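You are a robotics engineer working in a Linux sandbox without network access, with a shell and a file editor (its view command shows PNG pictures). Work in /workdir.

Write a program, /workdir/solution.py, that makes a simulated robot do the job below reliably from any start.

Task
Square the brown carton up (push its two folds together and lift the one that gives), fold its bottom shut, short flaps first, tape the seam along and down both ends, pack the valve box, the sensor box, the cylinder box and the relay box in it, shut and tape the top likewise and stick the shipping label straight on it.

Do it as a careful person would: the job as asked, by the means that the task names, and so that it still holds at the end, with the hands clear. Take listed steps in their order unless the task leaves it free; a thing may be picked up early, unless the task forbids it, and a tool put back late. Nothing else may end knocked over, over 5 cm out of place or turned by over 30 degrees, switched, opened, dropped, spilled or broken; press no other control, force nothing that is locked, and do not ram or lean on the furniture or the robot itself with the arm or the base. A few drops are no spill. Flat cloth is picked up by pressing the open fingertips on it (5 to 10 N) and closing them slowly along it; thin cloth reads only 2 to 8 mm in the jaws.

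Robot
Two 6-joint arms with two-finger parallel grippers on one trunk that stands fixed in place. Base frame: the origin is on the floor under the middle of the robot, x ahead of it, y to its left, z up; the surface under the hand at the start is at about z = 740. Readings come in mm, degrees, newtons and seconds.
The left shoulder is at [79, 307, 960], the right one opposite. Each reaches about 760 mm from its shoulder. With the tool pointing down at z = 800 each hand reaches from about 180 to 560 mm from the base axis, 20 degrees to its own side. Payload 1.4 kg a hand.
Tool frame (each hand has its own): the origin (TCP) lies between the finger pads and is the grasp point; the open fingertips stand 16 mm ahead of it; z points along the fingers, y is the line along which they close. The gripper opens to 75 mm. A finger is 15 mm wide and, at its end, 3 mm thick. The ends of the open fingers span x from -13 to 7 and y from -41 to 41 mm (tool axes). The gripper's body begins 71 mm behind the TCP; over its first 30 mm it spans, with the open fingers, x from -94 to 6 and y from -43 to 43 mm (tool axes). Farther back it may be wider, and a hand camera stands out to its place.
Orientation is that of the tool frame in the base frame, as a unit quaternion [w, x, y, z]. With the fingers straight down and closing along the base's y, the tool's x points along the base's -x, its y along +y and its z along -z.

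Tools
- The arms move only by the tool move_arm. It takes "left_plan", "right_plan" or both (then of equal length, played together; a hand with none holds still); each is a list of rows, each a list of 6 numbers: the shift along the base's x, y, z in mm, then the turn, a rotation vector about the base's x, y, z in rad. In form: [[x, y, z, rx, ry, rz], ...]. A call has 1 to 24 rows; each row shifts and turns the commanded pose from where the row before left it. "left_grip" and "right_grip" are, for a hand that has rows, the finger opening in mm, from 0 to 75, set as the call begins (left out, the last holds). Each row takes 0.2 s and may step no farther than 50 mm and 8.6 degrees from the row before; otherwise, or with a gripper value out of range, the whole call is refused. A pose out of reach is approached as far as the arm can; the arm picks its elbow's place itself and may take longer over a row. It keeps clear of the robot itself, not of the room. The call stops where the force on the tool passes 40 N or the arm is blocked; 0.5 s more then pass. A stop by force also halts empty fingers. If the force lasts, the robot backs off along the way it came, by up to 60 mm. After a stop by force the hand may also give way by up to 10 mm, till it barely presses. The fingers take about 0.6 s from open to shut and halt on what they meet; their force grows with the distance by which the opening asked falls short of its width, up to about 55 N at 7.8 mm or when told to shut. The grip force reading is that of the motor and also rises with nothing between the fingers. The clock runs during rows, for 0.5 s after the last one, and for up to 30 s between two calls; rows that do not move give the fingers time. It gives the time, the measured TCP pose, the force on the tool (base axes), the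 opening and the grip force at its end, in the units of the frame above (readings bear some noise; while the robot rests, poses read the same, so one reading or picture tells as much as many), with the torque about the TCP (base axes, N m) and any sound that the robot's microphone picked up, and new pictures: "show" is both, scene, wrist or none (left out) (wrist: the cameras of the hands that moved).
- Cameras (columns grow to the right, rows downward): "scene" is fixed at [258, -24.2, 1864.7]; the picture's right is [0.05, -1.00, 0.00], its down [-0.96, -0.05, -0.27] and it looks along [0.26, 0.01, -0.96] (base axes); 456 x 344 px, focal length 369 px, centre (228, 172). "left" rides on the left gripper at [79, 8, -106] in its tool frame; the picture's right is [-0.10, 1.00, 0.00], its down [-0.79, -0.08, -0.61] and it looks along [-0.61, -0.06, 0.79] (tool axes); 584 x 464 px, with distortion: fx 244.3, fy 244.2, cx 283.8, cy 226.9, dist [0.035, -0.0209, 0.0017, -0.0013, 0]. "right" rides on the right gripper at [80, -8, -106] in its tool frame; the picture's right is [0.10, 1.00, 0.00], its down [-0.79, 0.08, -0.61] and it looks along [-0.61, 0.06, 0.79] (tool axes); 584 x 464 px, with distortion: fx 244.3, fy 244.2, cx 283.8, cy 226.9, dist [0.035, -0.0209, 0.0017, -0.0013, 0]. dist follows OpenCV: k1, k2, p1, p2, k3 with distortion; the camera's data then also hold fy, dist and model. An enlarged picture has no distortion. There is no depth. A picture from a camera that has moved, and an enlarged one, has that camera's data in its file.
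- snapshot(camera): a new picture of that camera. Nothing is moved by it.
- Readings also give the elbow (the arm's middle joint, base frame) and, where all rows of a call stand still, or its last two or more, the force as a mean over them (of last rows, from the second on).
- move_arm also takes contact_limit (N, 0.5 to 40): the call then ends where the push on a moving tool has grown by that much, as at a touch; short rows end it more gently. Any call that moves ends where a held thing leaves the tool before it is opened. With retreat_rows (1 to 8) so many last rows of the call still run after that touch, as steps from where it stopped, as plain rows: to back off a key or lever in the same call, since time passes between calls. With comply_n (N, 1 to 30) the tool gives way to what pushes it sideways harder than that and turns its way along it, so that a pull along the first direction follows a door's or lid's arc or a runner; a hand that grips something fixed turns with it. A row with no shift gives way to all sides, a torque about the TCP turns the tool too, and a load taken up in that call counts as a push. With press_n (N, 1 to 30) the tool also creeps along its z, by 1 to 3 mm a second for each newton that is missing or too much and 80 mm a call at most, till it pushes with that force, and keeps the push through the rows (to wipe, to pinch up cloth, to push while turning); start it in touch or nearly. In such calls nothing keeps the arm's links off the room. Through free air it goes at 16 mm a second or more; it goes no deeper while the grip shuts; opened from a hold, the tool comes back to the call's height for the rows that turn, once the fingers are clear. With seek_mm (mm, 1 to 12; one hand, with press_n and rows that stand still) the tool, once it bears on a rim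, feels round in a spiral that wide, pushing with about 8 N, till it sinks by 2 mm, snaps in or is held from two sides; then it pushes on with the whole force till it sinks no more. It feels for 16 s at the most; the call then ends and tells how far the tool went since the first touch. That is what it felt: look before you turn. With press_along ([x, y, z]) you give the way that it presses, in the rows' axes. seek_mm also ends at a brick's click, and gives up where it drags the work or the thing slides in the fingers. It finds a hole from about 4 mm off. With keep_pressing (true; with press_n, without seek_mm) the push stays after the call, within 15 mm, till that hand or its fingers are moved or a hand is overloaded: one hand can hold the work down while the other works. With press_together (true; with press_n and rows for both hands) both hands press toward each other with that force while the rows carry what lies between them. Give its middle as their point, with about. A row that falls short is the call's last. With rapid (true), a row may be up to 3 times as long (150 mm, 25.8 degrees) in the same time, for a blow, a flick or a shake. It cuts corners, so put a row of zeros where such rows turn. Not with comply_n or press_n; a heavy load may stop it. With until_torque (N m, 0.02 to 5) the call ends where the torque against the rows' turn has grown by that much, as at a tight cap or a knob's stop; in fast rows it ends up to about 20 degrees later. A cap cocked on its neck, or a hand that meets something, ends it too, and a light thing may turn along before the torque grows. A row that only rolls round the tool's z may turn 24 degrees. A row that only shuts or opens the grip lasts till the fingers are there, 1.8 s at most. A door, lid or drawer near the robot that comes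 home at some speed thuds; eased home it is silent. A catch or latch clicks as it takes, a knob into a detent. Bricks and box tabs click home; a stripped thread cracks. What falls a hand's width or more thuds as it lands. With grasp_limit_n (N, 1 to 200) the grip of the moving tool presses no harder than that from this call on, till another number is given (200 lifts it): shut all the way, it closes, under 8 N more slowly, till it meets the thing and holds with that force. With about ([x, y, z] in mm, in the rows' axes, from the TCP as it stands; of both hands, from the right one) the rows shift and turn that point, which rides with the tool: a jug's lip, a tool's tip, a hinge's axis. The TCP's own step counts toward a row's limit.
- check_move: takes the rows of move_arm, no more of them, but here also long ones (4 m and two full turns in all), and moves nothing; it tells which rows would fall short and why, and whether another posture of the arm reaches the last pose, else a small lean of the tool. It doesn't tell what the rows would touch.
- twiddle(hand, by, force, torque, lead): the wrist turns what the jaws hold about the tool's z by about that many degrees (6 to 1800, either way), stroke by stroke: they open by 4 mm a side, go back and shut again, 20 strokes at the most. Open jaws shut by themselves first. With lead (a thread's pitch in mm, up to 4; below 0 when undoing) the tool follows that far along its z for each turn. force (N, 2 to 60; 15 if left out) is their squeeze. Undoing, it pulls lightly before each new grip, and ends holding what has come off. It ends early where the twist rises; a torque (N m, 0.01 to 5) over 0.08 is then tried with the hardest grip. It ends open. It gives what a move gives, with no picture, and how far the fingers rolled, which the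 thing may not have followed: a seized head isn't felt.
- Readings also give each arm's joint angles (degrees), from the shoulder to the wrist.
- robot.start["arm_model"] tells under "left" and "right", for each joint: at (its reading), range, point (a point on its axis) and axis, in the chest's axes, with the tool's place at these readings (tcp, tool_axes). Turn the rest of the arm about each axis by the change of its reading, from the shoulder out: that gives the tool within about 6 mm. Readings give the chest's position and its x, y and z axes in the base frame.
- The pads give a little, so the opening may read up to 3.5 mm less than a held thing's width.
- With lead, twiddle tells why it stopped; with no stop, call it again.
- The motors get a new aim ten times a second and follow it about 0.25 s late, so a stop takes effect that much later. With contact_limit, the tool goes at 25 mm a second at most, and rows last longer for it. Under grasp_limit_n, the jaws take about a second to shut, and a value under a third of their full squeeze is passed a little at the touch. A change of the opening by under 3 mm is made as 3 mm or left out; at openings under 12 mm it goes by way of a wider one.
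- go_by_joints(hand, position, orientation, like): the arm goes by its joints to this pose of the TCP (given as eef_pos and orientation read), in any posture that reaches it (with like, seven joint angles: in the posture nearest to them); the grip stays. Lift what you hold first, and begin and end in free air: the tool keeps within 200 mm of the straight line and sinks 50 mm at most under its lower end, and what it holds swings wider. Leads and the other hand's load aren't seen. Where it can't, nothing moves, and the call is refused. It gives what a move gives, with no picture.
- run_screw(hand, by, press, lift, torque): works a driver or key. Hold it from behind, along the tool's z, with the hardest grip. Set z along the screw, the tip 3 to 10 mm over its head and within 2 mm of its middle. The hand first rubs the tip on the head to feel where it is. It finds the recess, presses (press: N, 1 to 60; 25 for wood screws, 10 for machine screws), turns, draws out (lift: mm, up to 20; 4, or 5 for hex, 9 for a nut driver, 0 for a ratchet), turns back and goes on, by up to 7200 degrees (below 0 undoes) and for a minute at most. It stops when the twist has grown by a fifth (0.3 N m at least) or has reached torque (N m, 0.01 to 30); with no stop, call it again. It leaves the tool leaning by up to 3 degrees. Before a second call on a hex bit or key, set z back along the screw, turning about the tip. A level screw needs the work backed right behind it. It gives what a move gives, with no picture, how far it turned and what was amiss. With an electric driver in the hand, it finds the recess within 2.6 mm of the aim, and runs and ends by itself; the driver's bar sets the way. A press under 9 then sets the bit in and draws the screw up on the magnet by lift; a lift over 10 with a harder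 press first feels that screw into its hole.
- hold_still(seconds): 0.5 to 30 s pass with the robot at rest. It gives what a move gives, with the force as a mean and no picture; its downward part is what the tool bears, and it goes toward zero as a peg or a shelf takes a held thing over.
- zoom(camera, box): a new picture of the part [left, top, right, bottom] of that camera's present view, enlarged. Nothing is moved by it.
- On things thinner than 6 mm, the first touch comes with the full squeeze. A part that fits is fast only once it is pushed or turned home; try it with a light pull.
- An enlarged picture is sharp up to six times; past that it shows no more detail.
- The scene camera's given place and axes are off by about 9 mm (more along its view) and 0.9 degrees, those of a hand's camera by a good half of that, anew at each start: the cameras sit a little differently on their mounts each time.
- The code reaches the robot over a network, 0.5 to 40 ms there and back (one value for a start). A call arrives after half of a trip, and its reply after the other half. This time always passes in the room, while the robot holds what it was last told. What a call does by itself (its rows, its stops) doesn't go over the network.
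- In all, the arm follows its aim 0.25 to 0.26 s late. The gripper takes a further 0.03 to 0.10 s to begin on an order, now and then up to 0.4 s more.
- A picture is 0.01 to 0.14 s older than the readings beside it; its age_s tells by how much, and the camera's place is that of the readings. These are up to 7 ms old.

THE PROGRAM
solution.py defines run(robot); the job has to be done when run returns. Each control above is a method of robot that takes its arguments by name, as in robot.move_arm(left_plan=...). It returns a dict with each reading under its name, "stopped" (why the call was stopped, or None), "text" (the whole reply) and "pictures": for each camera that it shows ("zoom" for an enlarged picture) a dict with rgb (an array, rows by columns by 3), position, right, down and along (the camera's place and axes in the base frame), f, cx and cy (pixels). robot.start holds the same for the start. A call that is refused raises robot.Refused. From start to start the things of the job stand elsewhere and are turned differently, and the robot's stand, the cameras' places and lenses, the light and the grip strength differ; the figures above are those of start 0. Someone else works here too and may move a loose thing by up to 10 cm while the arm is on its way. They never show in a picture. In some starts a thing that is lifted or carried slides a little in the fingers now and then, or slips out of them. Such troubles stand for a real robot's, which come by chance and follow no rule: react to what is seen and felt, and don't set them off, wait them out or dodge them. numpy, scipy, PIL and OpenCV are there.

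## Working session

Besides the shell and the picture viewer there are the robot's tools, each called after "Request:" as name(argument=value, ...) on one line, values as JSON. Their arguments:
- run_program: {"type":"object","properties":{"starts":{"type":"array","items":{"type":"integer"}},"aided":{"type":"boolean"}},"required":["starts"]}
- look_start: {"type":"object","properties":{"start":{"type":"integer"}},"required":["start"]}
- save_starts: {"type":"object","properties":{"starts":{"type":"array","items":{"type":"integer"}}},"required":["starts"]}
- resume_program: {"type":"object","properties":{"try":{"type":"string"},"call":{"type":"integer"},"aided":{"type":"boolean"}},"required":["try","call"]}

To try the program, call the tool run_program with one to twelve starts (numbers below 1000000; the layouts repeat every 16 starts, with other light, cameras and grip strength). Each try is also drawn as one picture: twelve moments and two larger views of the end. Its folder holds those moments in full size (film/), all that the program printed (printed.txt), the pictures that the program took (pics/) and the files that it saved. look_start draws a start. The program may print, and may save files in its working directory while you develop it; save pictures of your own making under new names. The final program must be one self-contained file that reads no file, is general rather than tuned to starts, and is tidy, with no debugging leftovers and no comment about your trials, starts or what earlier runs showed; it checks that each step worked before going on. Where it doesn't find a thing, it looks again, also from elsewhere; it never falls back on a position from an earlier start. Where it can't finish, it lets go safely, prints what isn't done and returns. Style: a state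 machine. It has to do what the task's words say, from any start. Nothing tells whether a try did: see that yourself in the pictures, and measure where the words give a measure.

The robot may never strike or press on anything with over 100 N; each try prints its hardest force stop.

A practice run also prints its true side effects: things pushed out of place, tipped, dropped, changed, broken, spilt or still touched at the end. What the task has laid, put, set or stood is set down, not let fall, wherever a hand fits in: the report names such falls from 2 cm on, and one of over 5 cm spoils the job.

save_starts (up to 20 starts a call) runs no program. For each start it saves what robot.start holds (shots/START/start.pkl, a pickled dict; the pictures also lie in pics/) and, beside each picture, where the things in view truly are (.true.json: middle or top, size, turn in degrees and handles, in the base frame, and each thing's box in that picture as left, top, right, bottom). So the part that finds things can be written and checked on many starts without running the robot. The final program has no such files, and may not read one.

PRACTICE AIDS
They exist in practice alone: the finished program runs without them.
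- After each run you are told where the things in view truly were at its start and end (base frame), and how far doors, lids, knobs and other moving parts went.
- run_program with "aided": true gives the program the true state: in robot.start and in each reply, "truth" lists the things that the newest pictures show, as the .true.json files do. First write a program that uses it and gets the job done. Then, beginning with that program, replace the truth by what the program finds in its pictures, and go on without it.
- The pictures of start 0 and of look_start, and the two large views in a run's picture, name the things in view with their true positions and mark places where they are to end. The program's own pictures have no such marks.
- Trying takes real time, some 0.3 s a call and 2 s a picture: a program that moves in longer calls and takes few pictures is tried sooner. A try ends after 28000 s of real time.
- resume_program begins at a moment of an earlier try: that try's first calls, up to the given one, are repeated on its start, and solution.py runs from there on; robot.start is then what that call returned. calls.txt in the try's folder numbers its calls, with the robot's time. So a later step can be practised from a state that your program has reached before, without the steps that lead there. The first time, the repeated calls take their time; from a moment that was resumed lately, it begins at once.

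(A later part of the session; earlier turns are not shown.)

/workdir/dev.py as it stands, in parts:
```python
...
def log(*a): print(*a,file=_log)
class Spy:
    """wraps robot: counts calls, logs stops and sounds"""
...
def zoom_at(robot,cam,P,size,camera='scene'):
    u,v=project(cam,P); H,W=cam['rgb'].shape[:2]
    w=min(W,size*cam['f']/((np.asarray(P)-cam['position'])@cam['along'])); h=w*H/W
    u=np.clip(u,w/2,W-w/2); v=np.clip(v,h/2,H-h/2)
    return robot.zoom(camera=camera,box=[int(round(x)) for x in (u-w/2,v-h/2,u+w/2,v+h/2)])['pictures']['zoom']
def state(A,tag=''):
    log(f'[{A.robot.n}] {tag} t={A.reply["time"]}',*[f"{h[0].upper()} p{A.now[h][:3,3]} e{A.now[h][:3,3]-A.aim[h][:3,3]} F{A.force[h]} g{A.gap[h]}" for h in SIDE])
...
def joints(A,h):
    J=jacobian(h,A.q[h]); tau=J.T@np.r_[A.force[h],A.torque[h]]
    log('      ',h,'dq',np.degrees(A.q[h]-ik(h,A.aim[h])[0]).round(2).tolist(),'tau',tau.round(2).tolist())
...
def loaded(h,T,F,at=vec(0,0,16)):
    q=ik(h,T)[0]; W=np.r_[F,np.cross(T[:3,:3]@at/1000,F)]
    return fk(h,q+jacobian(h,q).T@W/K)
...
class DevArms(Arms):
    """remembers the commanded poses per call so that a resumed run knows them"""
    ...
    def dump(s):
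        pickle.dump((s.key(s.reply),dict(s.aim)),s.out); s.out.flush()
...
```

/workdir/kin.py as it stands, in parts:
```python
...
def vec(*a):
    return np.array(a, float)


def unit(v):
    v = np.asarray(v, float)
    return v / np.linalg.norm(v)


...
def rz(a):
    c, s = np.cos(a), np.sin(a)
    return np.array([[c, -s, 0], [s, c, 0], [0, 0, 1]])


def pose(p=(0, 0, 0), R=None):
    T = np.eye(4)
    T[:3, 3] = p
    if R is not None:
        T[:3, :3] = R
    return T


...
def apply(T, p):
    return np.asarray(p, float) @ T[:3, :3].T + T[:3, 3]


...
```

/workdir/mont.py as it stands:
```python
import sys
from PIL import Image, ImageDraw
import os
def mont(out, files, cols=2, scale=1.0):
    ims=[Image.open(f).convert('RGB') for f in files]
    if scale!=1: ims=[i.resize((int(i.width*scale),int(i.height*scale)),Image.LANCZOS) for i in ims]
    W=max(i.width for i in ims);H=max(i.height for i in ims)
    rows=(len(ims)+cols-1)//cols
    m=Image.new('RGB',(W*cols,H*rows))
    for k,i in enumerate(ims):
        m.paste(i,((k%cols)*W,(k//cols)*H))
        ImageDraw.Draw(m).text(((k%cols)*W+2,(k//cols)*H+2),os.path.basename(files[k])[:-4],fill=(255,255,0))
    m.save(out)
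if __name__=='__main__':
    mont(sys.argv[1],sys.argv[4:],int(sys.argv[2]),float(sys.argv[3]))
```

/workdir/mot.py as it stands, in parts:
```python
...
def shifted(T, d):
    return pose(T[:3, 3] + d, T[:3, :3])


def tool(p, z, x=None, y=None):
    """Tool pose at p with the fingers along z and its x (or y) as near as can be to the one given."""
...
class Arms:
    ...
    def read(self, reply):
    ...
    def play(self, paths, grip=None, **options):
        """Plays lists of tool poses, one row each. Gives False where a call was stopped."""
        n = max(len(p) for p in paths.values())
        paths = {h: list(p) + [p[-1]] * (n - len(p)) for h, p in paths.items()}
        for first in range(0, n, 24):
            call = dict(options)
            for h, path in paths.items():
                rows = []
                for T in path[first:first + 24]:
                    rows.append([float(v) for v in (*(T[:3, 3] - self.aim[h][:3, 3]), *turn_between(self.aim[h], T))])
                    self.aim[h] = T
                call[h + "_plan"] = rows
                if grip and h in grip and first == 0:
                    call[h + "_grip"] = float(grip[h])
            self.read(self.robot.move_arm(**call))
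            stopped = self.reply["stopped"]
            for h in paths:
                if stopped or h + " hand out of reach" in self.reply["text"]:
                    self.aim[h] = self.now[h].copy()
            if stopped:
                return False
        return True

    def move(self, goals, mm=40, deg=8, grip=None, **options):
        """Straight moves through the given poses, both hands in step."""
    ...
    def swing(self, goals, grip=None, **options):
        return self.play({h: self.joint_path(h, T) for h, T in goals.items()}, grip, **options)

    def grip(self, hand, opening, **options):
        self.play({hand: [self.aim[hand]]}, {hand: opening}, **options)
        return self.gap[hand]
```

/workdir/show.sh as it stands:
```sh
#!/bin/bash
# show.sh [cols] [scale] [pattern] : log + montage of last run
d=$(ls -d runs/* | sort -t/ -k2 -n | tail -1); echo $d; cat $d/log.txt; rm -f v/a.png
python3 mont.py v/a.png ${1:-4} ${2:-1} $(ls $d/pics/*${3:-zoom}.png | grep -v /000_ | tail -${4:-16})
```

```bash
cd /workdir && ls runs/010_start5/pics runs/010_start5/film && python3 mont.py v/a.png 3 1.3 runs/010_start5/pics/019_zoom.png runs/017_start15/pics/004_zoom.png runs/017_start15/pics/005_zoom.png runs/017_start15/pics/006_zoom.png runs/017_start15/pics/003_scene.png runs/017_start15/pics/001_right.png
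```

```text
runs/010_start5/film:
00_0s.png
01_6s.png
02_11s.png
03_18s.png
04_23s.png
05_31s.png
06_46s.png
07_52s.png
08_59s.png
09_66s.png
10_72s.png
11_72s.png

runs/010_start5/pics:
000_left.json
000_left.png
000_right.json
000_right.png
000_scene.json
000_scene.png
023_zoom.json
023_zoom.png
046_zoom.json
046_zoom.pngTraceback (most recent call last):
  File "/workdir/mont.py", line 15, in <module>
    mont(sys.argv[1],sys.argv[4:],int(sys.argv[2]),float(sys.argv[3]))
    ~~~~^^^^^^^^^^^^^^^^^^^^^^^^^^^^^^^^^^^^^^^^^^^^^^^^^^^^^^^^^^^^^^
  File "/workdir/mont.py", line 5, in mont
    ims=[Image.open(f).convert('RGB') for f in files]
         ~~~~~~~~~~^^^
    fp = builtins.open(filename, "rb")
FileNotFoundError: [Errno 2] No such file or directory: 'runs/010_start5/pics/019_zoom.png'
```

View /workdir/v/a.png

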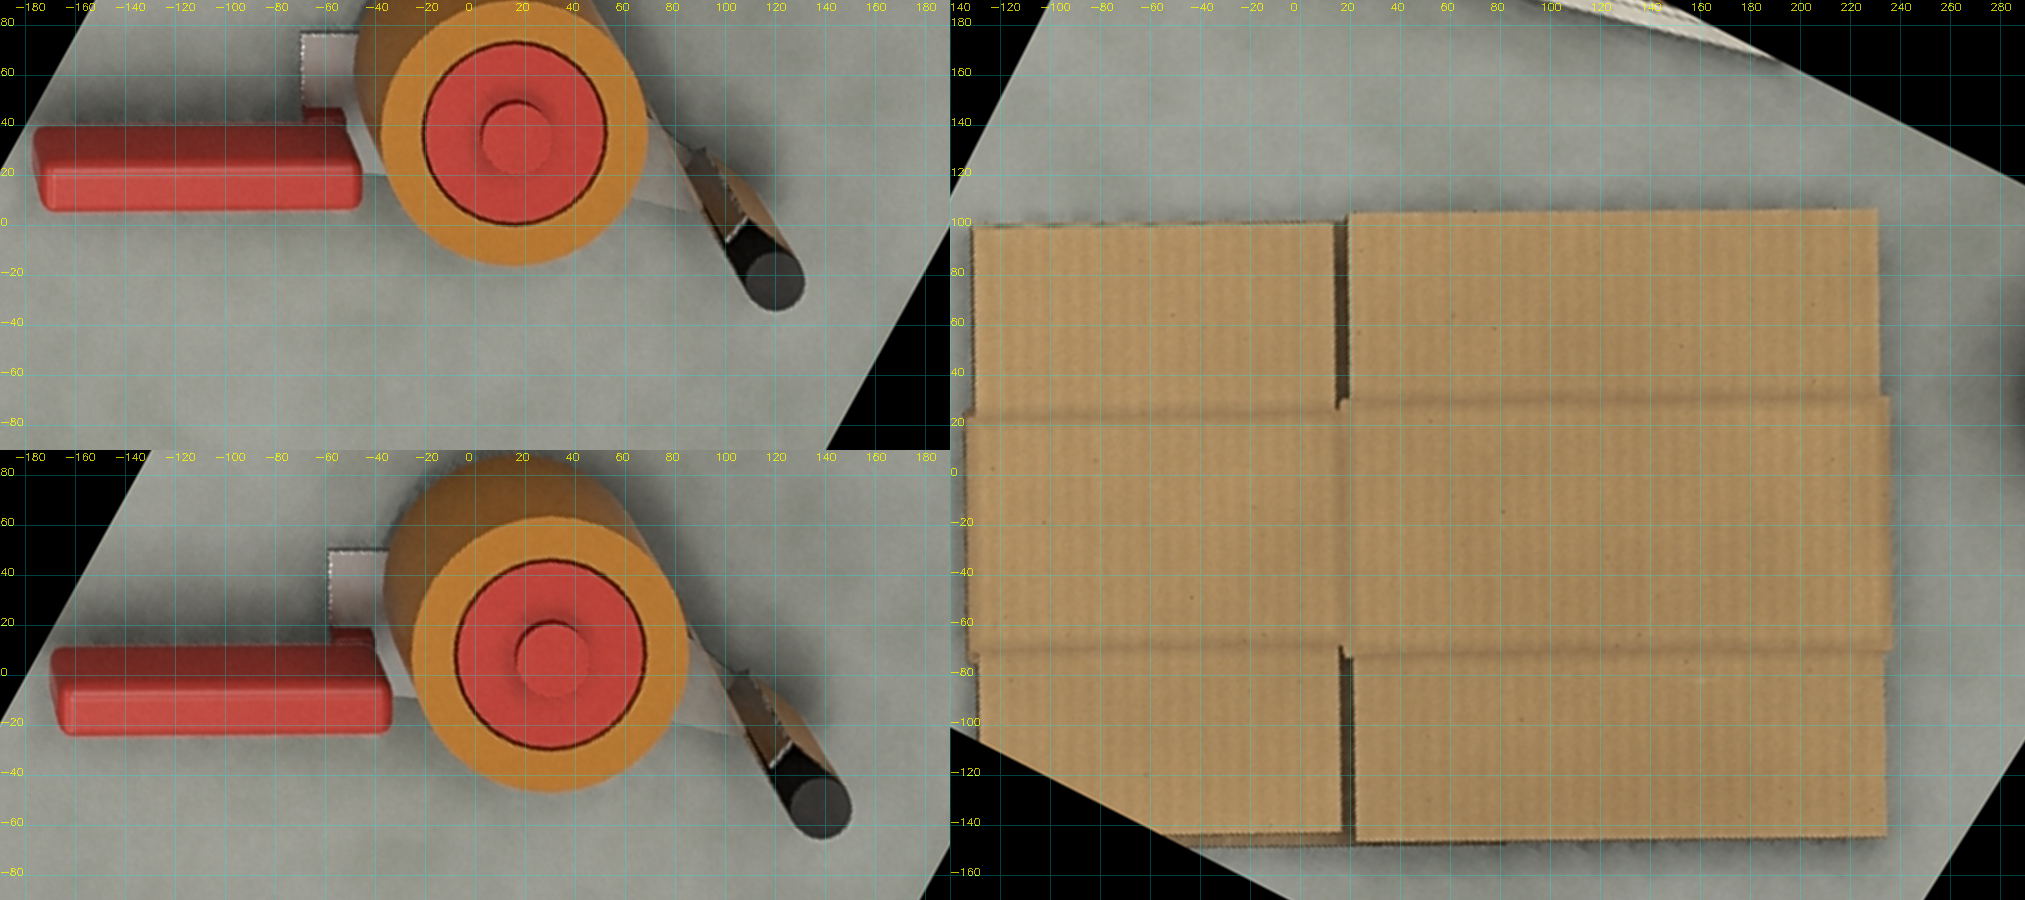

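View /workdir/runs/010_start5/film.png

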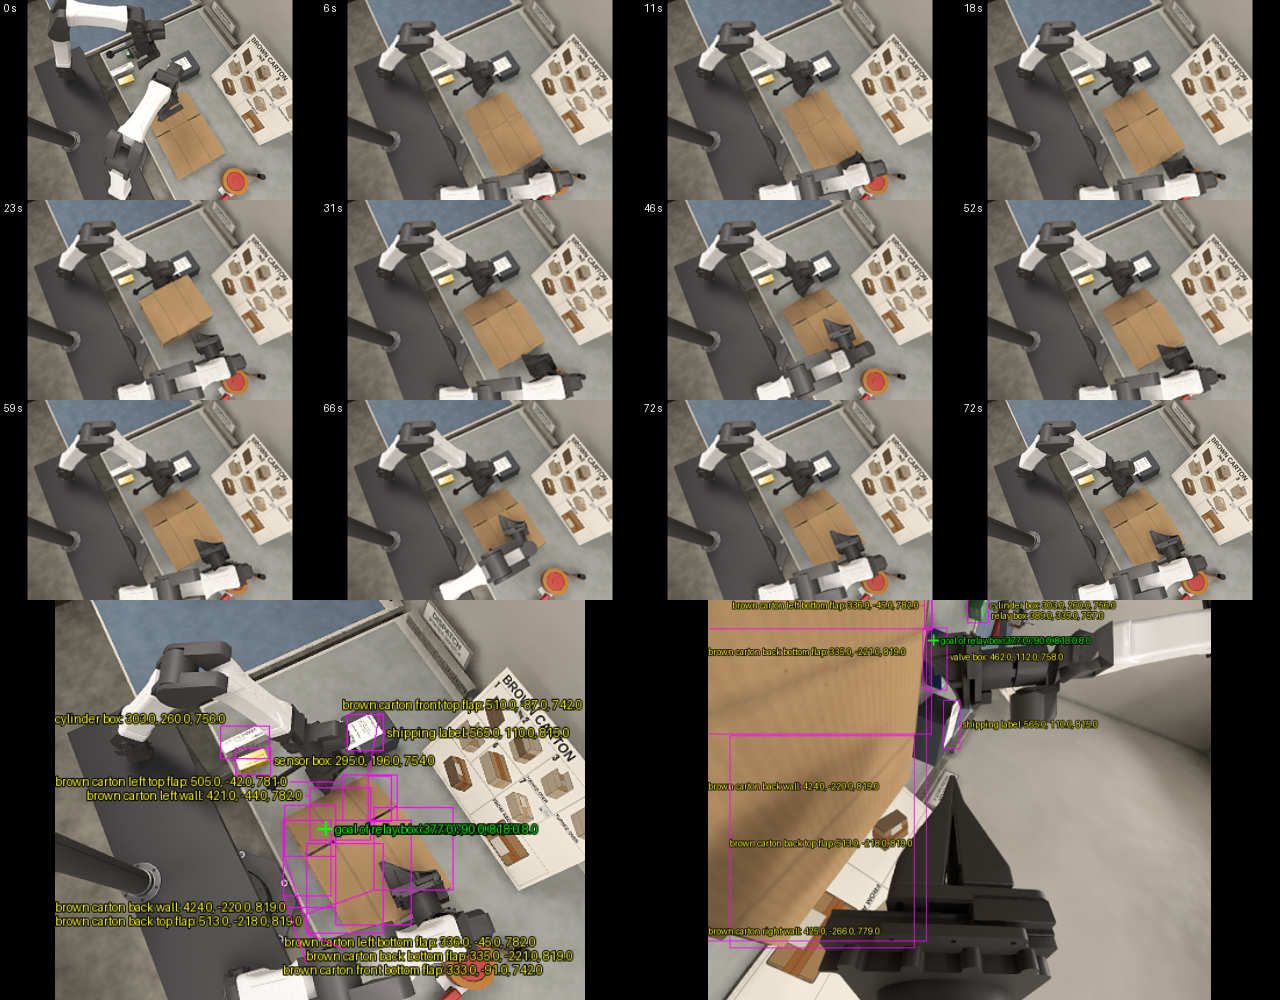

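```bash
cd /workdir && python3 - <<'E'
import re
s=open('mot.py').read()
s=s.replace("""            if stopped:
                return False
        return True""","""            if stopped or "out of reach" in self.reply["text"]:
                return False
        return True""")
open('mot.py','w').write(s)
E
cat > solution.py <<'E'
import sys; sys.path.insert(0,'/workdir')
from dev import *
def run(robot):
    robot=Spy(robot); A=DevArms(robot); cam=robot.start['pictures']['scene']
    G=pose(vec(469,-496,769),rz(np.radians(10)))
    # look straight down on the roller
    P=apply(G,vec(125,-35,25))
    pics={}
    for k,(d,z) in enumerate([(vec(-20,0,30),vec(.75,-.1,-1)),(vec(-20,60,50),vec(.75,-.4,-1)),(vec(-20,-70,50),vec(.75,.3,-1))]):
        A.swing({'right':tool(P+d+vec(120,0,60),z,x=vec(-1,0,0))},show='wrist')
        c=A.reply['pictures']['right']
        pics[k]=zoom_at(robot,c,P,150,'right')
    log(robot.truth['red tape gun'])
    a=np.radians(30)
    H=tool(vec(-70,-17,-6),vec(np.sin(a),0,-np.cos(a)),x=vec(-1,0,0))
    T=G@H
    A.swing({'right':T@pose(vec(0,0,-100))},grip={'right':60})
    A.move({'right':T},mm=20,show='wrist'); state(A)
    A.grip('right',0); state(A); log(robot.truth['red tape gun'])
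    A.move({'right':shifted(T,vec(0,0,150))},mm=20,show='both'); state(A); log(robot.truth['red tape gun'])
    pickle.dump(pics,open('pics.pkl','wb'))
E
```

```text
(no output)
```

Request:
run_program(starts=[5], aided=true)

```text
start 5: the program ran to its end; ended at 13 s after 10 calls; force stops 0; side effects: pk gun is still touched; picture: runs/018_start5/film.png
truly, at the start (base frame, mm): brown carton middle [420.0, -105.0, 742.0], turned -90.0 degrees; valve box middle [462.0, 112.0, 758.0], turned 30.0 degrees; brown carton inside top [375.0, -105.0, 818.0], turned -90.0 degrees; sensor box middle [295.0, 196.0, 754.0], turned 174.0 degrees; cylinder box middle [303.0, 260.0, 756.0], turned 0.0 degrees; relay box middle [389.0, 335.0, 757.0], turned -121.0 degrees; shipping label middle [565.0, 110.0, 815.0], turned -90.0 degrees; brown carton left bottom flap middle [335.0, -70.0, 748.0], turned to 0.0 degrees (shut 90.0, open 0.0); brown carton front bottom flap middle [331.0, -105.0, 742.0], turned to 0.0 degrees (shut 90.0, open 0.0); brown carton left wall middle [420.0, -70.0, 748.0], turned to 2.0 degrees (shut 90.0, open 0.0); brown carton back bottom flap middle [331.0, -255.0, 751.0], turned to 0.0 degrees (shut 90.0, open 0.0); brown carton left top flap middle [505.0, -70.0, 748.0], turned to 0.0 degrees (shut 90.0, open 0.0); brown carton front top flap middle [509.0, -105.0, 742.0], turned to 0.0 degrees (shut 90.0, open 0.0); brown carton back wall middle [420.0, -255.0, 751.0], turned to 178.0 degrees (shut 90.0, open 0.0); label feeder middle [596.0, 110.0, 777.0], turned -90.0 degrees; brown carton back top flap middle [509.0, -255.0, 751.0], turned to 0.0 degrees (shut 90.0, open 0.0)
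truly, at the end (base frame, mm): brown carton middle [420.0, -105.0, 742.0], turned -90.0 degrees; valve box middle [462.0, 112.0, 758.0], turned 30.0 degrees; brown carton inside top [375.0, -105.0, 818.0], turned -90.0 degrees; sensor box middle [295.0, 196.0, 754.0], turned 174.0 degrees; cylinder box middle [303.0, 260.0, 756.0], turned 0.0 degrees; relay box middle [389.0, 335.0, 757.0], turned -121.0 degrees; shipping label middle [565.0, 110.0, 815.0], turned -90.0 degrees; red tape gun middle [452.0, -487.0, 884.0], turned 12.0 degrees; brown carton right wall middle [420.0, -290.0, 744.0], turned to 2.0 degrees (shut 90.0, open 0.0); brown carton right bottom flap middle [335.0, -290.0, 744.0], turned to -0.0 degrees (shut 90.0, open 0.0); brown carton right top flap middle [505.0, -290.0, 744.0], turned to -0.0 degrees (shut 90.0, open 0.0); brown carton back wall middle [420.0, -255.0, 751.0], turned to 178.0 degrees (shut 90.0, open 0.0); brown carton back bottom flap middle [331.0, -255.0, 751.0], turned to 0.0 degrees (shut 90.0, open 0.0); label feeder middle [596.0, 110.0, 777.0], turned -90.0 degrees; brown carton left bottom flap middle [335.0, -70.0, 748.0], turned to 0.0 degrees (shut 90.0, open 0.0); brown carton left wall middle [420.0, -70.0, 748.0], turned to 2.0 degrees (shut 90.0, open 0.0)
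truly, parts that move: brown carton left bottom flap turns from 90 (shut) to 0 (open) degrees: 0 at the start, 0 to 0 on the way, 0 at the end; brown carton front bottom flap turns from 90 (shut) to 0 (open) degrees: 0 at the start, 0 to 0 on the way, 0 at the end; brown carton left wall turns from 90 (shut) to 0 (open) degrees: 2 at the start, 2 to 2 on the way, 2 at the end; brown carton back bottom flap turns from 90 (shut) to 0 (open) degrees: 0 at the start, 0 to 0 on the way, 0 at the end; brown carton left top flap turns from 90 (shut) to 0 (open) degrees: 0 at the start, 0 to 0 on the way, 0 at the end; brown carton front top flap turns from 90 (shut) to 0 (open) degrees: 0 at the start, 0 to 0 on the way, 0 at the end; brown carton back wall turns from 90 (shut) to 0 (open) degrees: 178 at the start, 178 to 178 on the way, 178 at the end; brown carton back top flap turns from 90 (shut) to 0 (open) degrees: 0 at the start, 0 to 0 on the way, 0 at the end
```

```bash
cd /workdir && ./show.sh 3 1 '[mte]' 9
```

```text
runs/018_start5
{'name': 'red tape gun', 'centre': [469.0, -496.0, 769.0], 'size': [307.0, 125.0, 58.0], 'yaw': 10.0, 'tilt': 0, 'foot_top_z': [740.0, 798.0], 'handles': [[380.0, -529.0, 769.0]]}
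[8]  t=9.7 L p[360.  163.3 956.4] e[0.1 0.2 0. ] F[ 0.2 -0.4  1.3] g75.0 R p[ 398.5 -522.7  766.2] e[-4.5  2.2  3.2] F[-2.7  1.6  2.8] g60.0
[9]  t=10.9 L p[360.  163.2 956.4] e[0.1 0.1 0. ] F[ 0.2  0.9 -0.7] g75.0 R p[ 400.9 -526.5  767.3] e[-2.1 -1.6  4.3] F[-4.   1.7  1.7] g21.9
{'name': 'red tape gun', 'centre': [467.0, -493.0, 769.0], 'size': [307.0, 125.0, 58.0], 'yaw': 12.0, 'tilt': 0, 'foot_top_z': [740.0, 798.0], 'handles': [[380.0, -530.0, 769.0]]}
[10]  t=13.0 L p[360.  163.2 956.4] e[0.1 0.1 0. ] F[-0.3 -0.1 -0.7] g75.0 R p[ 386.2 -520.4  888.8] e[-16.8   4.5 -24.2] F[-0.2  0.8 -7.4] g21.8
{'name': 'red tape gun', 'centre': [452.0, -487.0, 884.0], 'size': [307.0, 125.0, 58.0], 'yaw': 12.0, 'tilt': 6, 'foot_top_z': [837.0, 931.0], 'handles': [[364.0, -524.0, 892.0]]}
```

View /workdir/v/a.png

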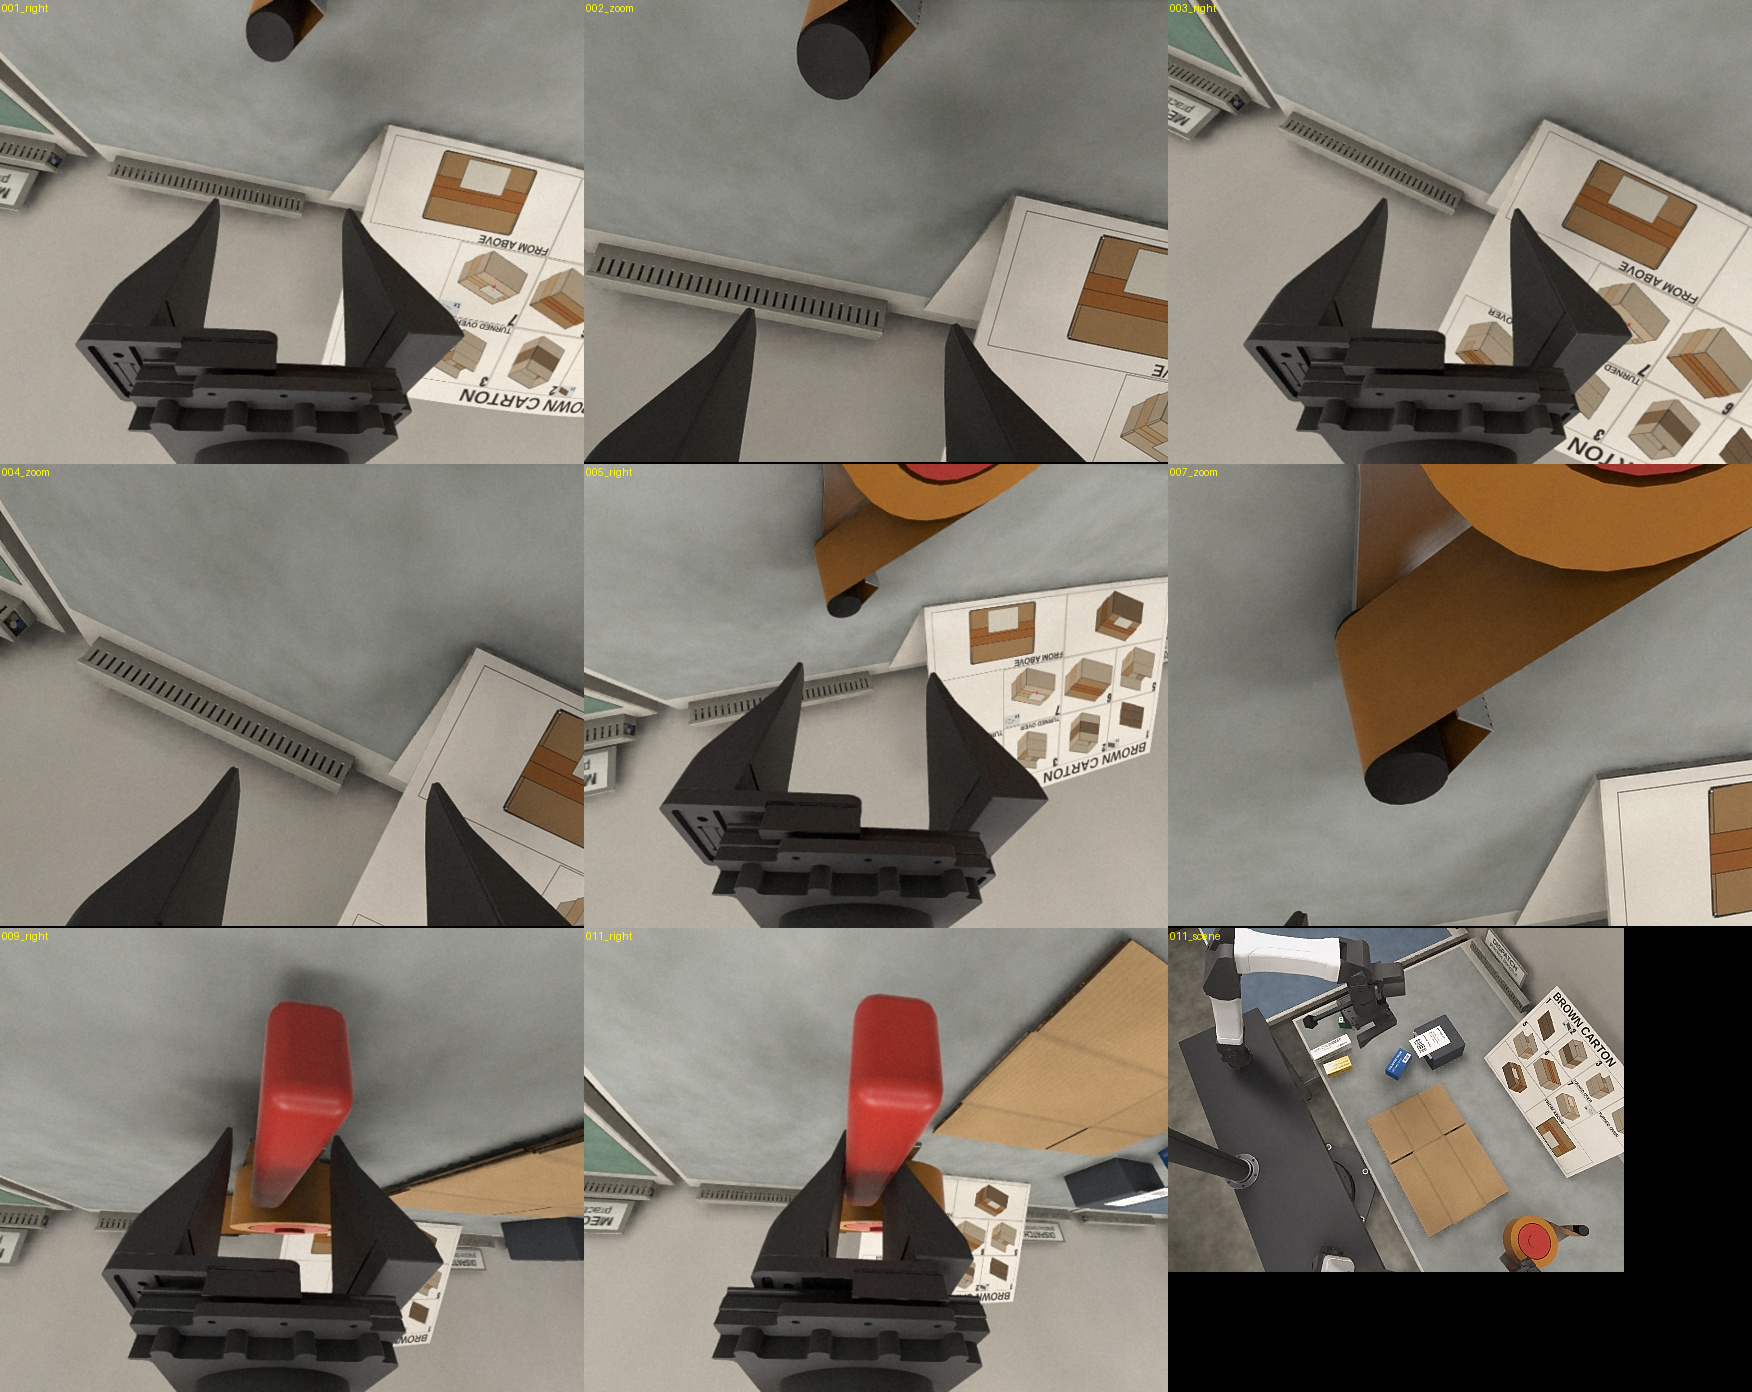

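```bash
cd /workdir && cat > solution.py <<'E'
import sys; sys.path.insert(0,'/workdir')
from dev import *
def run(robot):
    robot=Spy(robot); A=DevArms(robot); cam=robot.snapshot(camera='scene')['pictures']['scene']
    a=np.radians(30)
    H=tool(vec(-72,-17,-2),vec(np.sin(a),0,-np.cos(a)),x=vec(-1,0,0))
    pics={}
    P=vec(480,-230,1150); z=unit(cam['position']-P)
    F=tool(P,z,x=vec(1,.4,0))@pose(-vec(141,-50,0))
    T=F@H
    log(ik('right',T))
    A.swing({'right':loaded('right',T,vec(0,0,5),apply(inv(H),vec(20,0,0)))}); state(A); joints(A,'right')
    Gn=A.now['right']@inv(H)
    pics['a']=zoom_at(robot,cam,apply(Gn,vec(135,-40,25)),130)
    pics['b']=zoom_at(robot,cam,apply(Gn,vec(70,-10,25)),260)
    log(robot.truth['red tape gun'],Gn)
    # underside
    F=tool(vec(450,-200,1150),vec(0,-1,.25),x=vec(1,0,0))@pose(-vec(141,-50,0))
    T=F@H; log(ik('right',T))
    A.swing({'right':loaded('right',T,vec(0,0,5),apply(inv(H),vec(20,0,0)))}); state(A); joints(A,'right')
    Gn2=A.now['right']@inv(H)
    pics['c']=zoom_at(robot,cam,apply(Gn2,vec(90,-20,0)),220)
    F=tool(vec(500,-250,1150),vec(0,1,.25),x=vec(1,0,0))@pose(-vec(141,-50,0))
    T=F@H; log(ik('right',T))
    A.swing({'right':loaded('right',T,vec(0,0,5),apply(inv(H),vec(20,0,0)))}); state(A); joints(A,'right')
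    Gn2=A.now['right']@inv(H)
    pics['d']=zoom_at(robot,cam,apply(Gn2,vec(90,-20,0)),220)
    pickle.dump((pics,Gn),open('pics.pkl','wb'))
E
```

```text
(no output)
```

Request:
resume_program(try="018_start5", call=10, aided=true)

```text
start 5: the program ran to its end; ended at 21 s after 8 calls; force stops 0; side effects: pk gun is still touched; picture: runs/019_start5/film.png
truly, at the start (base frame, mm): brown carton middle [420.0, -105.0, 742.0], turned -90.0 degrees; valve box middle [462.0, 112.0, 758.0], turned 30.0 degrees; brown carton inside top [375.0, -105.0, 818.0], turned -90.0 degrees; sensor box middle [295.0, 196.0, 754.0], turned 174.0 degrees; cylinder box middle [303.0, 260.0, 756.0], turned 0.0 degrees; relay box middle [389.0, 335.0, 757.0], turned -121.0 degrees; shipping label middle [565.0, 110.0, 815.0], turned -90.0 degrees; brown carton left bottom flap middle [335.0, -70.0, 748.0], turned to 0.0 degrees (shut 90.0, open 0.0); brown carton front bottom flap middle [331.0, -105.0, 742.0], turned to 0.0 degrees (shut 90.0, open 0.0); brown carton left wall middle [420.0, -70.0, 748.0], turned to 2.0 degrees (shut 90.0, open 0.0); brown carton back bottom flap middle [331.0, -255.0, 751.0], turned to 0.0 degrees (shut 90.0, open 0.0); brown carton left top flap middle [505.0, -70.0, 748.0], turned to 0.0 degrees (shut 90.0, open 0.0); brown carton front top flap middle [509.0, -105.0, 742.0], turned to 0.0 degrees (shut 90.0, open 0.0); brown carton back wall middle [420.0, -255.0, 751.0], turned to 178.0 degrees (shut 90.0, open 0.0); label feeder middle [596.0, 110.0, 777.0], turned -90.0 degrees; brown carton back top flap middle [509.0, -255.0, 751.0], turned to 0.0 degrees (shut 90.0, open 0.0)
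truly, at the end (base frame, mm): brown carton middle [420.0, -105.0, 742.0], turned -90.0 degrees; valve box middle [462.0, 112.0, 758.0], turned 30.0 degrees; brown carton inside top [375.0, -105.0, 818.0], turned -90.0 degrees; sensor box middle [295.0, 196.0, 754.0], turned 174.0 degrees; cylinder box middle [303.0, 260.0, 756.0], turned 0.0 degrees; relay box middle [389.0, 335.0, 757.0], turned -121.0 degrees; shipping label middle [565.0, 110.0, 815.0], turned -90.0 degrees; red tape gun middle [271.0, -206.0, 1012.0], turned -23.0 degrees; label feeder middle [596.0, 110.0, 777.0], turned -90.0 degrees; brown carton left bottom flap middle [335.0, -70.0, 748.0], turned to 0.0 degrees (shut 90.0, open 0.0); brown carton left wall middle [420.0, -70.0, 748.0], turned to 2.0 degrees (shut 90.0, open 0.0); brown carton back bottom flap middle [331.0, -255.0, 751.0], turned to 0.0 degrees (shut 90.0, open 0.0); brown carton left top flap middle [505.0, -70.0, 748.0], turned to 0.0 degrees (shut 90.0, open 0.0); brown carton front bottom flap middle [331.0, -105.0, 742.0], turned to 0.0 degrees (shut 90.0, open 0.0); brown carton back wall middle [420.0, -255.0, 751.0], turned to 178.0 degrees (shut 90.0, open 0.0); brown carton front top flap middle [509.0, -105.0, 742.0], turned to 0.0 degrees (shut 90.0, open 0.0)
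truly, parts that move: brown carton left bottom flap turns from 90 (shut) to 0 (open) degrees: 0 at the start, 0 to 0 on the way, 0 at the end; brown carton front bottom flap turns from 90 (shut) to 0 (open) degrees: 0 at the start, 0 to 0 on the way, 0 at the end; brown carton left wall turns from 90 (shut) to 0 (open) degrees: 2 at the start, 2 to 2 on the way, 2 at the end; brown carton back bottom flap turns from 90 (shut) to 0 (open) degrees: 0 at the start, 0 to 0 on the way, 0 at the end; brown carton left top flap turns from 90 (shut) to 0 (open) degrees: 0 at the start, 0 to 0 on the way, 0 at the end; brown carton front top flap turns from 90 (shut) to 0 (open) degrees: 0 at the start, 0 to 0 on the way, 0 at the end; brown carton back wall turns from 90 (shut) to 0 (open) degrees: 178 at the start, 178 to 178 on the way, 178 at the end; brown carton back top flap turns from 90 (shut) to 0 (open) degrees: 0 at the start, 0 to 0 on the way, 0 at the end
```

```bash
cd /workdir && ./show.sh 2 1.6 zoom 4
```

```text
runs/019_start5
resumed 0.5000000000000568 /workdir/runs/018_start5/aims.pkl
   [1] snapshot: taken
(array([-0.1, -0.7,  2.1,  0.9,  1.2, -0.3]), np.float64(0.654112884369735))
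[2]  t=15.3 L p[360.  163.2 956.4] e[0.1 0.1 0. ] F[ 1.6  0.  -0.5] g75.0 R p[ 292.9 -277.  1078.3] e[-10.2  -7.4 -23. ] F[ 2.1 -3.1  0.8] g21.8
       right dq [-1.13, 1.31, 0.59, 4.71, 1.0, -1.29] tau [-0.71, 0.37, -0.24, -0.3, 0.67, -0.33]
{'name': 'red tape gun', 'centre': [340.0, -235.0, 1102.0], 'size': [307.0, 125.0, 58.0], 'yaw': 26.0, 'tilt': 22, 'foot_top_z': [1014.0, 1191.0], 'handles': [[269.0, -288.0, 1068.0]]} [[   0.8   -0.4   -0.4  346.5]
 [   0.4    0.9   -0.1 -236.1]
 [   0.4   -0.     0.9 1108.9]
 [   0.     0.     0.     1. ]]
(array([-0.4, -0.6,  2. ,  1.1,  0.3,  0.6]), np.float64(0.23403148286857217))
[5]  t=17.9 L p[360.  163.2 956.4] e[0.1 0.1 0. ] F[-0.5  0.  -0.4] g75.0 R p[ 235.8 -190.2 1181.5] e[  4.3  -3.5 -17.9] F[-0.8  1.1 -6.5] g21.8
       right dq [-0.12, 0.62, 1.18, 3.55, 4.06, -0.9] tau [0.23, 0.67, 1.91, 0.55, 0.94, -0.05]
(array([0.9, 0.3, 1.6, 2.3, 2.7, 1.2]), np.float64(-0.7274869985021684))
   [7] move_arm: right hand out of reach, approached as far as the arm can: row 11 (row 11: joint 4 at its end (1 is at the shoulder); short by 6.0 mm and 4.0 degrees)
[7]  t=20.6 L p[360.  163.2 956.4] e[0.1 0.1 0. ] F[ 0.1 -0.2  0.2] g75.0 R p[ 216.  -197.2 1051.6] e[0. 0. 0.] F[-2.5 -1.7 -8. ] g21.8
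       right dq [0.03, 0.09, -0.05, 0.03, -0.06, -0.02] tau [0.06, 1.2, 2.45, 0.64, 0.76, -0.19]
```

View /workdir/v/a.png

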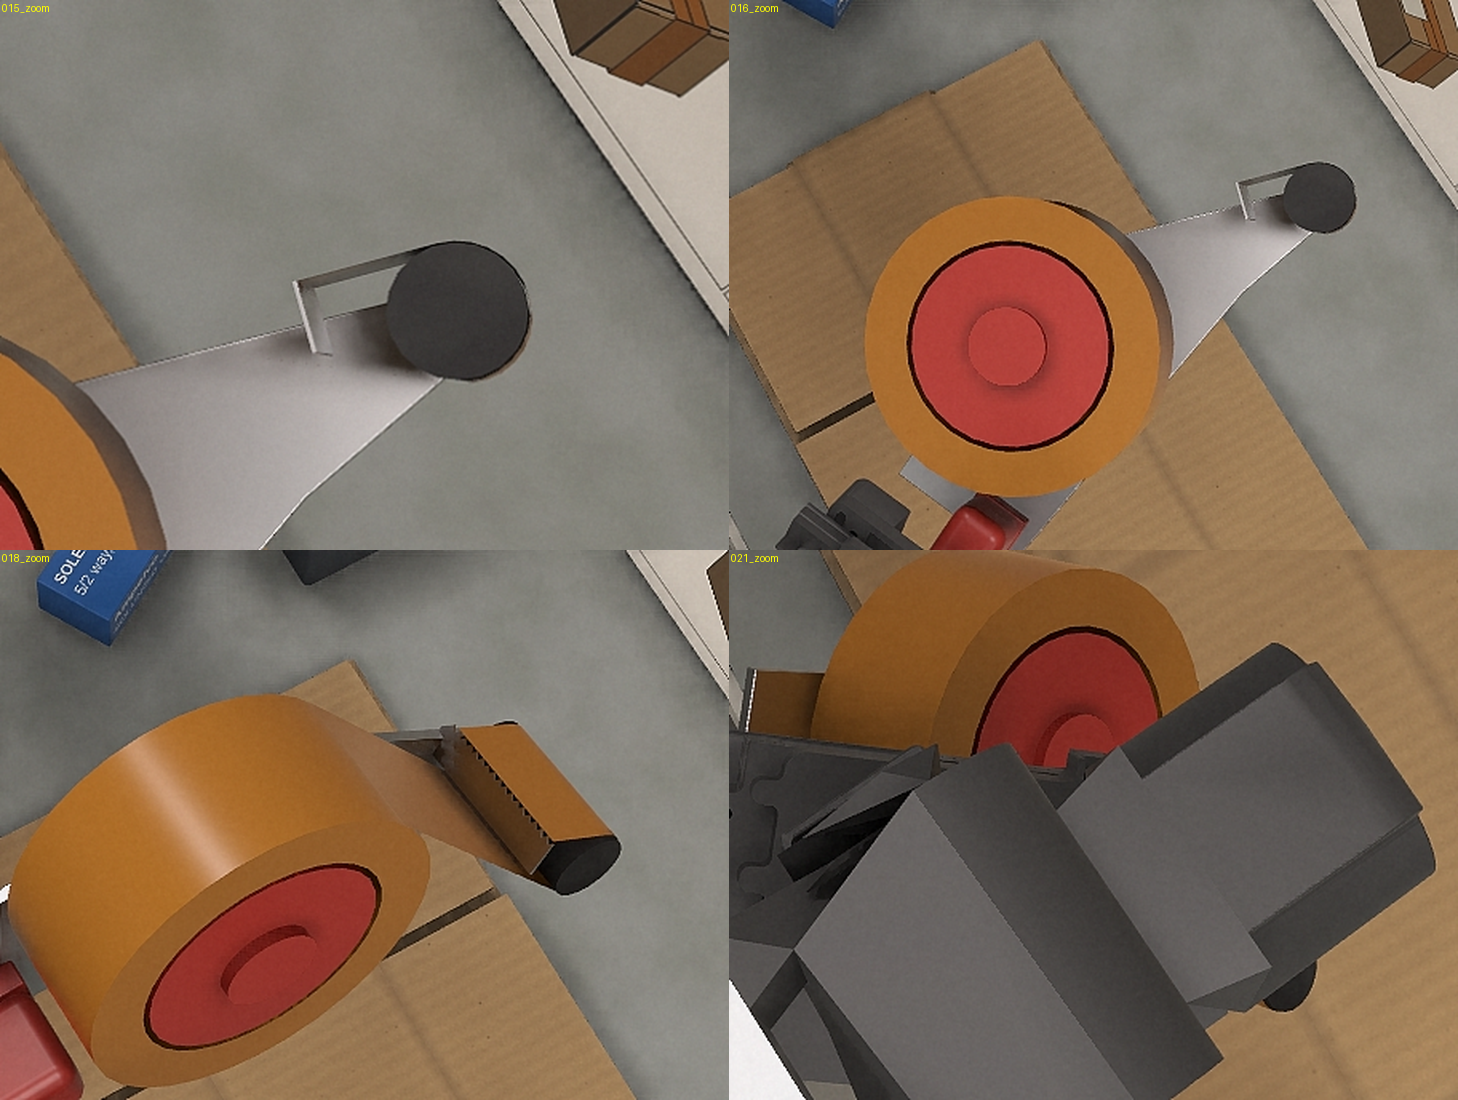

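```bash
cd /workdir && cat > t.py <<'E'
from dev import *
ROLLER=vec(141,-50,0)
def gun_pose(p,d,th):
    # roller centre at p, travelling along d, handle th above level
    x=-(np.cos(th)*d+np.sin(th)*UP)
    return tool(p,np.cross(UP,d),x=x)@pose(-ROLLER)
def hold(a,x=-72): return tool(vec(x,-17,-2),vec(np.sin(a),0,-np.cos(a)),x=vec(-1,0,0))
if __name__=='__main__':
  for tilt in (0,15,30,40):
    H=hold(np.radians(tilt))
    for cx,cy in ((430,-250),(430,-150),(430,-50),(430,50),(500,-150),(500,0)):
        row=[]
        for yaw in range(90,271,15):
            d=rz(np.radians(yaw))[:,0]; m=9
            for top in (841,916):
                for s,dz,th in ((-128,-50,55),(-128,15,55),(0,15,45),(128,15,40),(128,-60,40),(128,-60,65)):
                    m=min(m,ik('right',gun_pose(vec(cx,cy,top+dz)+s*d,d,np.radians(th))@H)[1])
            row.append(int(np.degrees(m)))
        print(tilt,cx,cy,' '.join(f'{r:4d}' for r in row))
  print(list(range(90,271,15)))
E
python3 t.py
```

```text
0 430 -250  -36  -36  -36  -69 -153  -70  -86  -91  -91  -90  -90  -90  -90
0 430 -150  -36  -36  -36  -36  -55  -92  -77  -92  -91  -90  -90  -89  -89
0 430 -50  -36  -36  -36  -36  -36  -38  -50  -91  -90  -90  -90  -89  -93
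0 430 50  -36  -36  -36  -36  -36  -36  -36  -36  -90  -90  -99 -115 -126
0 500 -150  -36  -36  -36  -36  -36  -40  -91  -90  -89  -90  -96 -103 -106
0 500 0  -36  -36  -36  -36  -36  -36  -36  -37  -90 -105 -123 -137 -145
15 430 -250  -55  -47  -41  -33  -73  -20  -37  -67  -75  -78  -84  -83  -82
15 430 -150  -60  -53  -46  -40  -32  -25    3  -41  -65  -74  -83  -83  -82
15 430 -50  -56  -57  -49  -43  -37  -29  -20    7  -42  -64  -80  -85  -95
15 430 50  -59  -61  -51  -45  -39  -33  -25   -6  -20  -67  -93 -111 -125
15 500 -150  -56  -48  -42  -36  -29  -14    8  -40  -63  -81  -95 -105 -110
15 500 0  -58  -54  -46  -41  -35  -29  -16   -9  -62  -96 -118 -135 -146
30 430 -250  -53  -60  -50  -36  -19  -12  -35  -42  -56  -64  -78  -77  -84
30 430 -150  -51  -53  -59  -47  -33  -12   -2  -30  -39  -54  -74  -77  -76
30 430 -50  -63  -60  -58  -53  -41  -27  -10    0  -21  -39  -68  -78  -91
30 430 50 -120  -62  -59  -56  -45  -34  -20    0  -10  -45  -77 -101 -118
30 500 -150  -57  -60  -51  -40  -27   -7    2  -17  -47  -71  -88 -101 -109
30 500 0  -93  -57  -60  -48  -37  -25   -8   -5  -39  -76 -104 -125 -140
40 430 -250  -50  -50  -59  -49  -35   -7  -35  -35  -44  -54  -75  -73  -87
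40 430 -150  -59  -56  -54  -55  -39  -22   -4  -27  -33  -42  -67  -74  -72
40 430 -50  -87  -57  -55  -60  -45  -29   -8    0  -12  -30  -52  -73  -85
40 430 50 -145  -93  -60  -59  -50  -36  -19    1   -7  -34  -64  -89 -109
40 500 -150  -56  -53  -58  -44  -28   -5    0   -9  -36  -60  -80  -94 -104
40 500 0 -124  -67  -58  -54  -41  -26   -6   -1  -32  -62  -91 -115 -132
[90, 105, 120, 135, 150, 165, 180, 195, 210, 225, 240, 255, 270]
```

```bash
cd /workdir && cat > t.py <<'E'
from dev import *
ROLLER=vec(141,-50,0)
def gun_pose(p,d,th):
    # roller centre at p, travelling along d, handle th above level
    x=-(np.cos(th)*d+np.sin(th)*UP)
    return tool(p,np.cross(UP,d),x=x)@pose(-ROLLER)
def hold(a,x=-62): return tool(vec(x,-17,-4),vec(np.sin(a),0,-np.cos(a)),x=vec(1,0,0))
if __name__=='__main__':
  for tilt in (0,15,30):
    H=hold(np.radians(tilt))
    for g in ((469,-496),(569,-646),(519,-596),(469,-696),(569,-496)):
        print(g,np.degrees(ik('right',pose(vec(*g,769),rz(np.radians(10)))@H)[0]))
    for cx,cy in ((430,-250),(430,-150),(430,-50),(430,50),(500,-150),(500,0)):
        row=[]
        for yaw in range(45,196,15):
            d=rz(np.radians(yaw))[:,0]; m=9
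            for top in (841,916):
                for s,dz,th in ((-128,-50,55),(-128,15,55),(0,15,45),(128,15,40),(128,-60,40),(128,-60,65)):
                    m=min(m,ik('right',gun_pose(vec(cx,cy,top+dz)+s*d,d,np.radians(th))@H)[1])
            row.append(int(np.degrees(m)))
        print(tilt,cx,cy,' '.join(f'{r:4d}' for r in row))
  print(list(range(45,196,15)))
E
python3 t.py; python3 - <<'E'
import json
for i in range(16):
    T={}
    for c in ('scene','left','right'):
        for t in json.load(open(f'/workdir/shots/{i}/pics/000_{c}.true.json'))['things']: T[t['name']]=t
    print(i,T.get('red tape gun'))
E
python3 mont.py v/a.png 4 1 $(for i in $(seq 0 15); do echo shots/$i/pics/000_scene.png; done)
```

```text
(469, -496) [-36.9  39.6 103.   37.4  90.  133.1]
(569, -646) [-43.1  85.2  13.8  81.1  90.  126.9]
(519, -596) [-42.8  60.5  62.9  56.6  90.  127.2]
(469, -696) [-54.5  77.4  29.1  73.5  90.  115.5]
(569, -496) [-29.6  55.8  72.1  52.1  90.  140.4]
0 430 -250  -11   12   12    9    9   -1  -16  -54  -74  -83  -99
0 430 -150 -124  -20   11   17   15   10    0  -14  -17  -79  -98
0 430 -50 -173  -59  -34   -1   19   18   12    0  -11  -33  -99
0 430 50 -230 -205  -80  -49  -17   18   23   14    2   -7  -12
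0 500 -150  -68  -41  -12   20   20   13    2   -9  -21  -98  -97
0 500 0 -232 -104  -73  -39    0   25   21    9    0   -7   -6
(469, -496) [-41.8  36.1 115.3  19.3  78.3 129.2]
(569, -646) [-46.6  74.7  38.7  58.2  77.5 124.3]
(519, -596) [-46.9  54.3  79.5  37.8  77.5 124. ]
(469, -696) [-58.7  67.7  52.7  54.   76.  112. ]
(569, -496) [-33.   48.7  90.8  29.4  79.8 138. ]
15 430 -250  -95  -40   10   19   19   19    4   -8  -12  -61  -75
15 430 -150 -145 -102  -43    6   21   24   22    5   -9  -17  -57
15 430 -50 -196 -163 -104  -45    0   26   34   27    6   -8   -1
15 430 50 -255 -227 -175 -100  -49   -9   24   37   27    8   -1
15 500 -150 -173 -109  -50   -9   24   38   29    8   -6   -1  -58
15 500 0 -257 -214 -137  -76  -32   12   31   33   20    5    4
(469, -496) [-46.6  37.1 124.3   1.   65.3 127.3]
(569, -646) [-50.   67.7  60.   36.2  64.4 123.7]
(519, -596) [-50.8  52.9  90.5  20.8  64.1 122.9]
(469, -696) [-62.5  65.8  63.4  40.9  61.5 110. ]
(569, -496) [-36.4  46.9 103.9   7.5  68.8 137.7]
30 430 -250 -124  -87  -45    2   22   27   19    3  -17  -56  -59
30 430 -150 -167 -135  -94  -48    0   24   30   19    2  -19  -50
30 430 -50 -217 -190 -151 -102  -50    0   27   36   18    1    0
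30 430 50 -276 -252 -215 -163 -103  -48    3   28   28   18    3
30 500 -150 -201 -160 -108  -54   -8   26   34   19    2    0  -58
30 500 0 -280 -247 -198 -137  -76  -26   18   25   22   11    2
[45, 60, 75, 90, 105, 120, 135, 150, 165, 180, 195]
0 None
1 None
2 None
3 None
4 None
5 None
6 None
7 None
8 None
9 None
10 None
11 None
12 None
13 None
14 None
15 None
```

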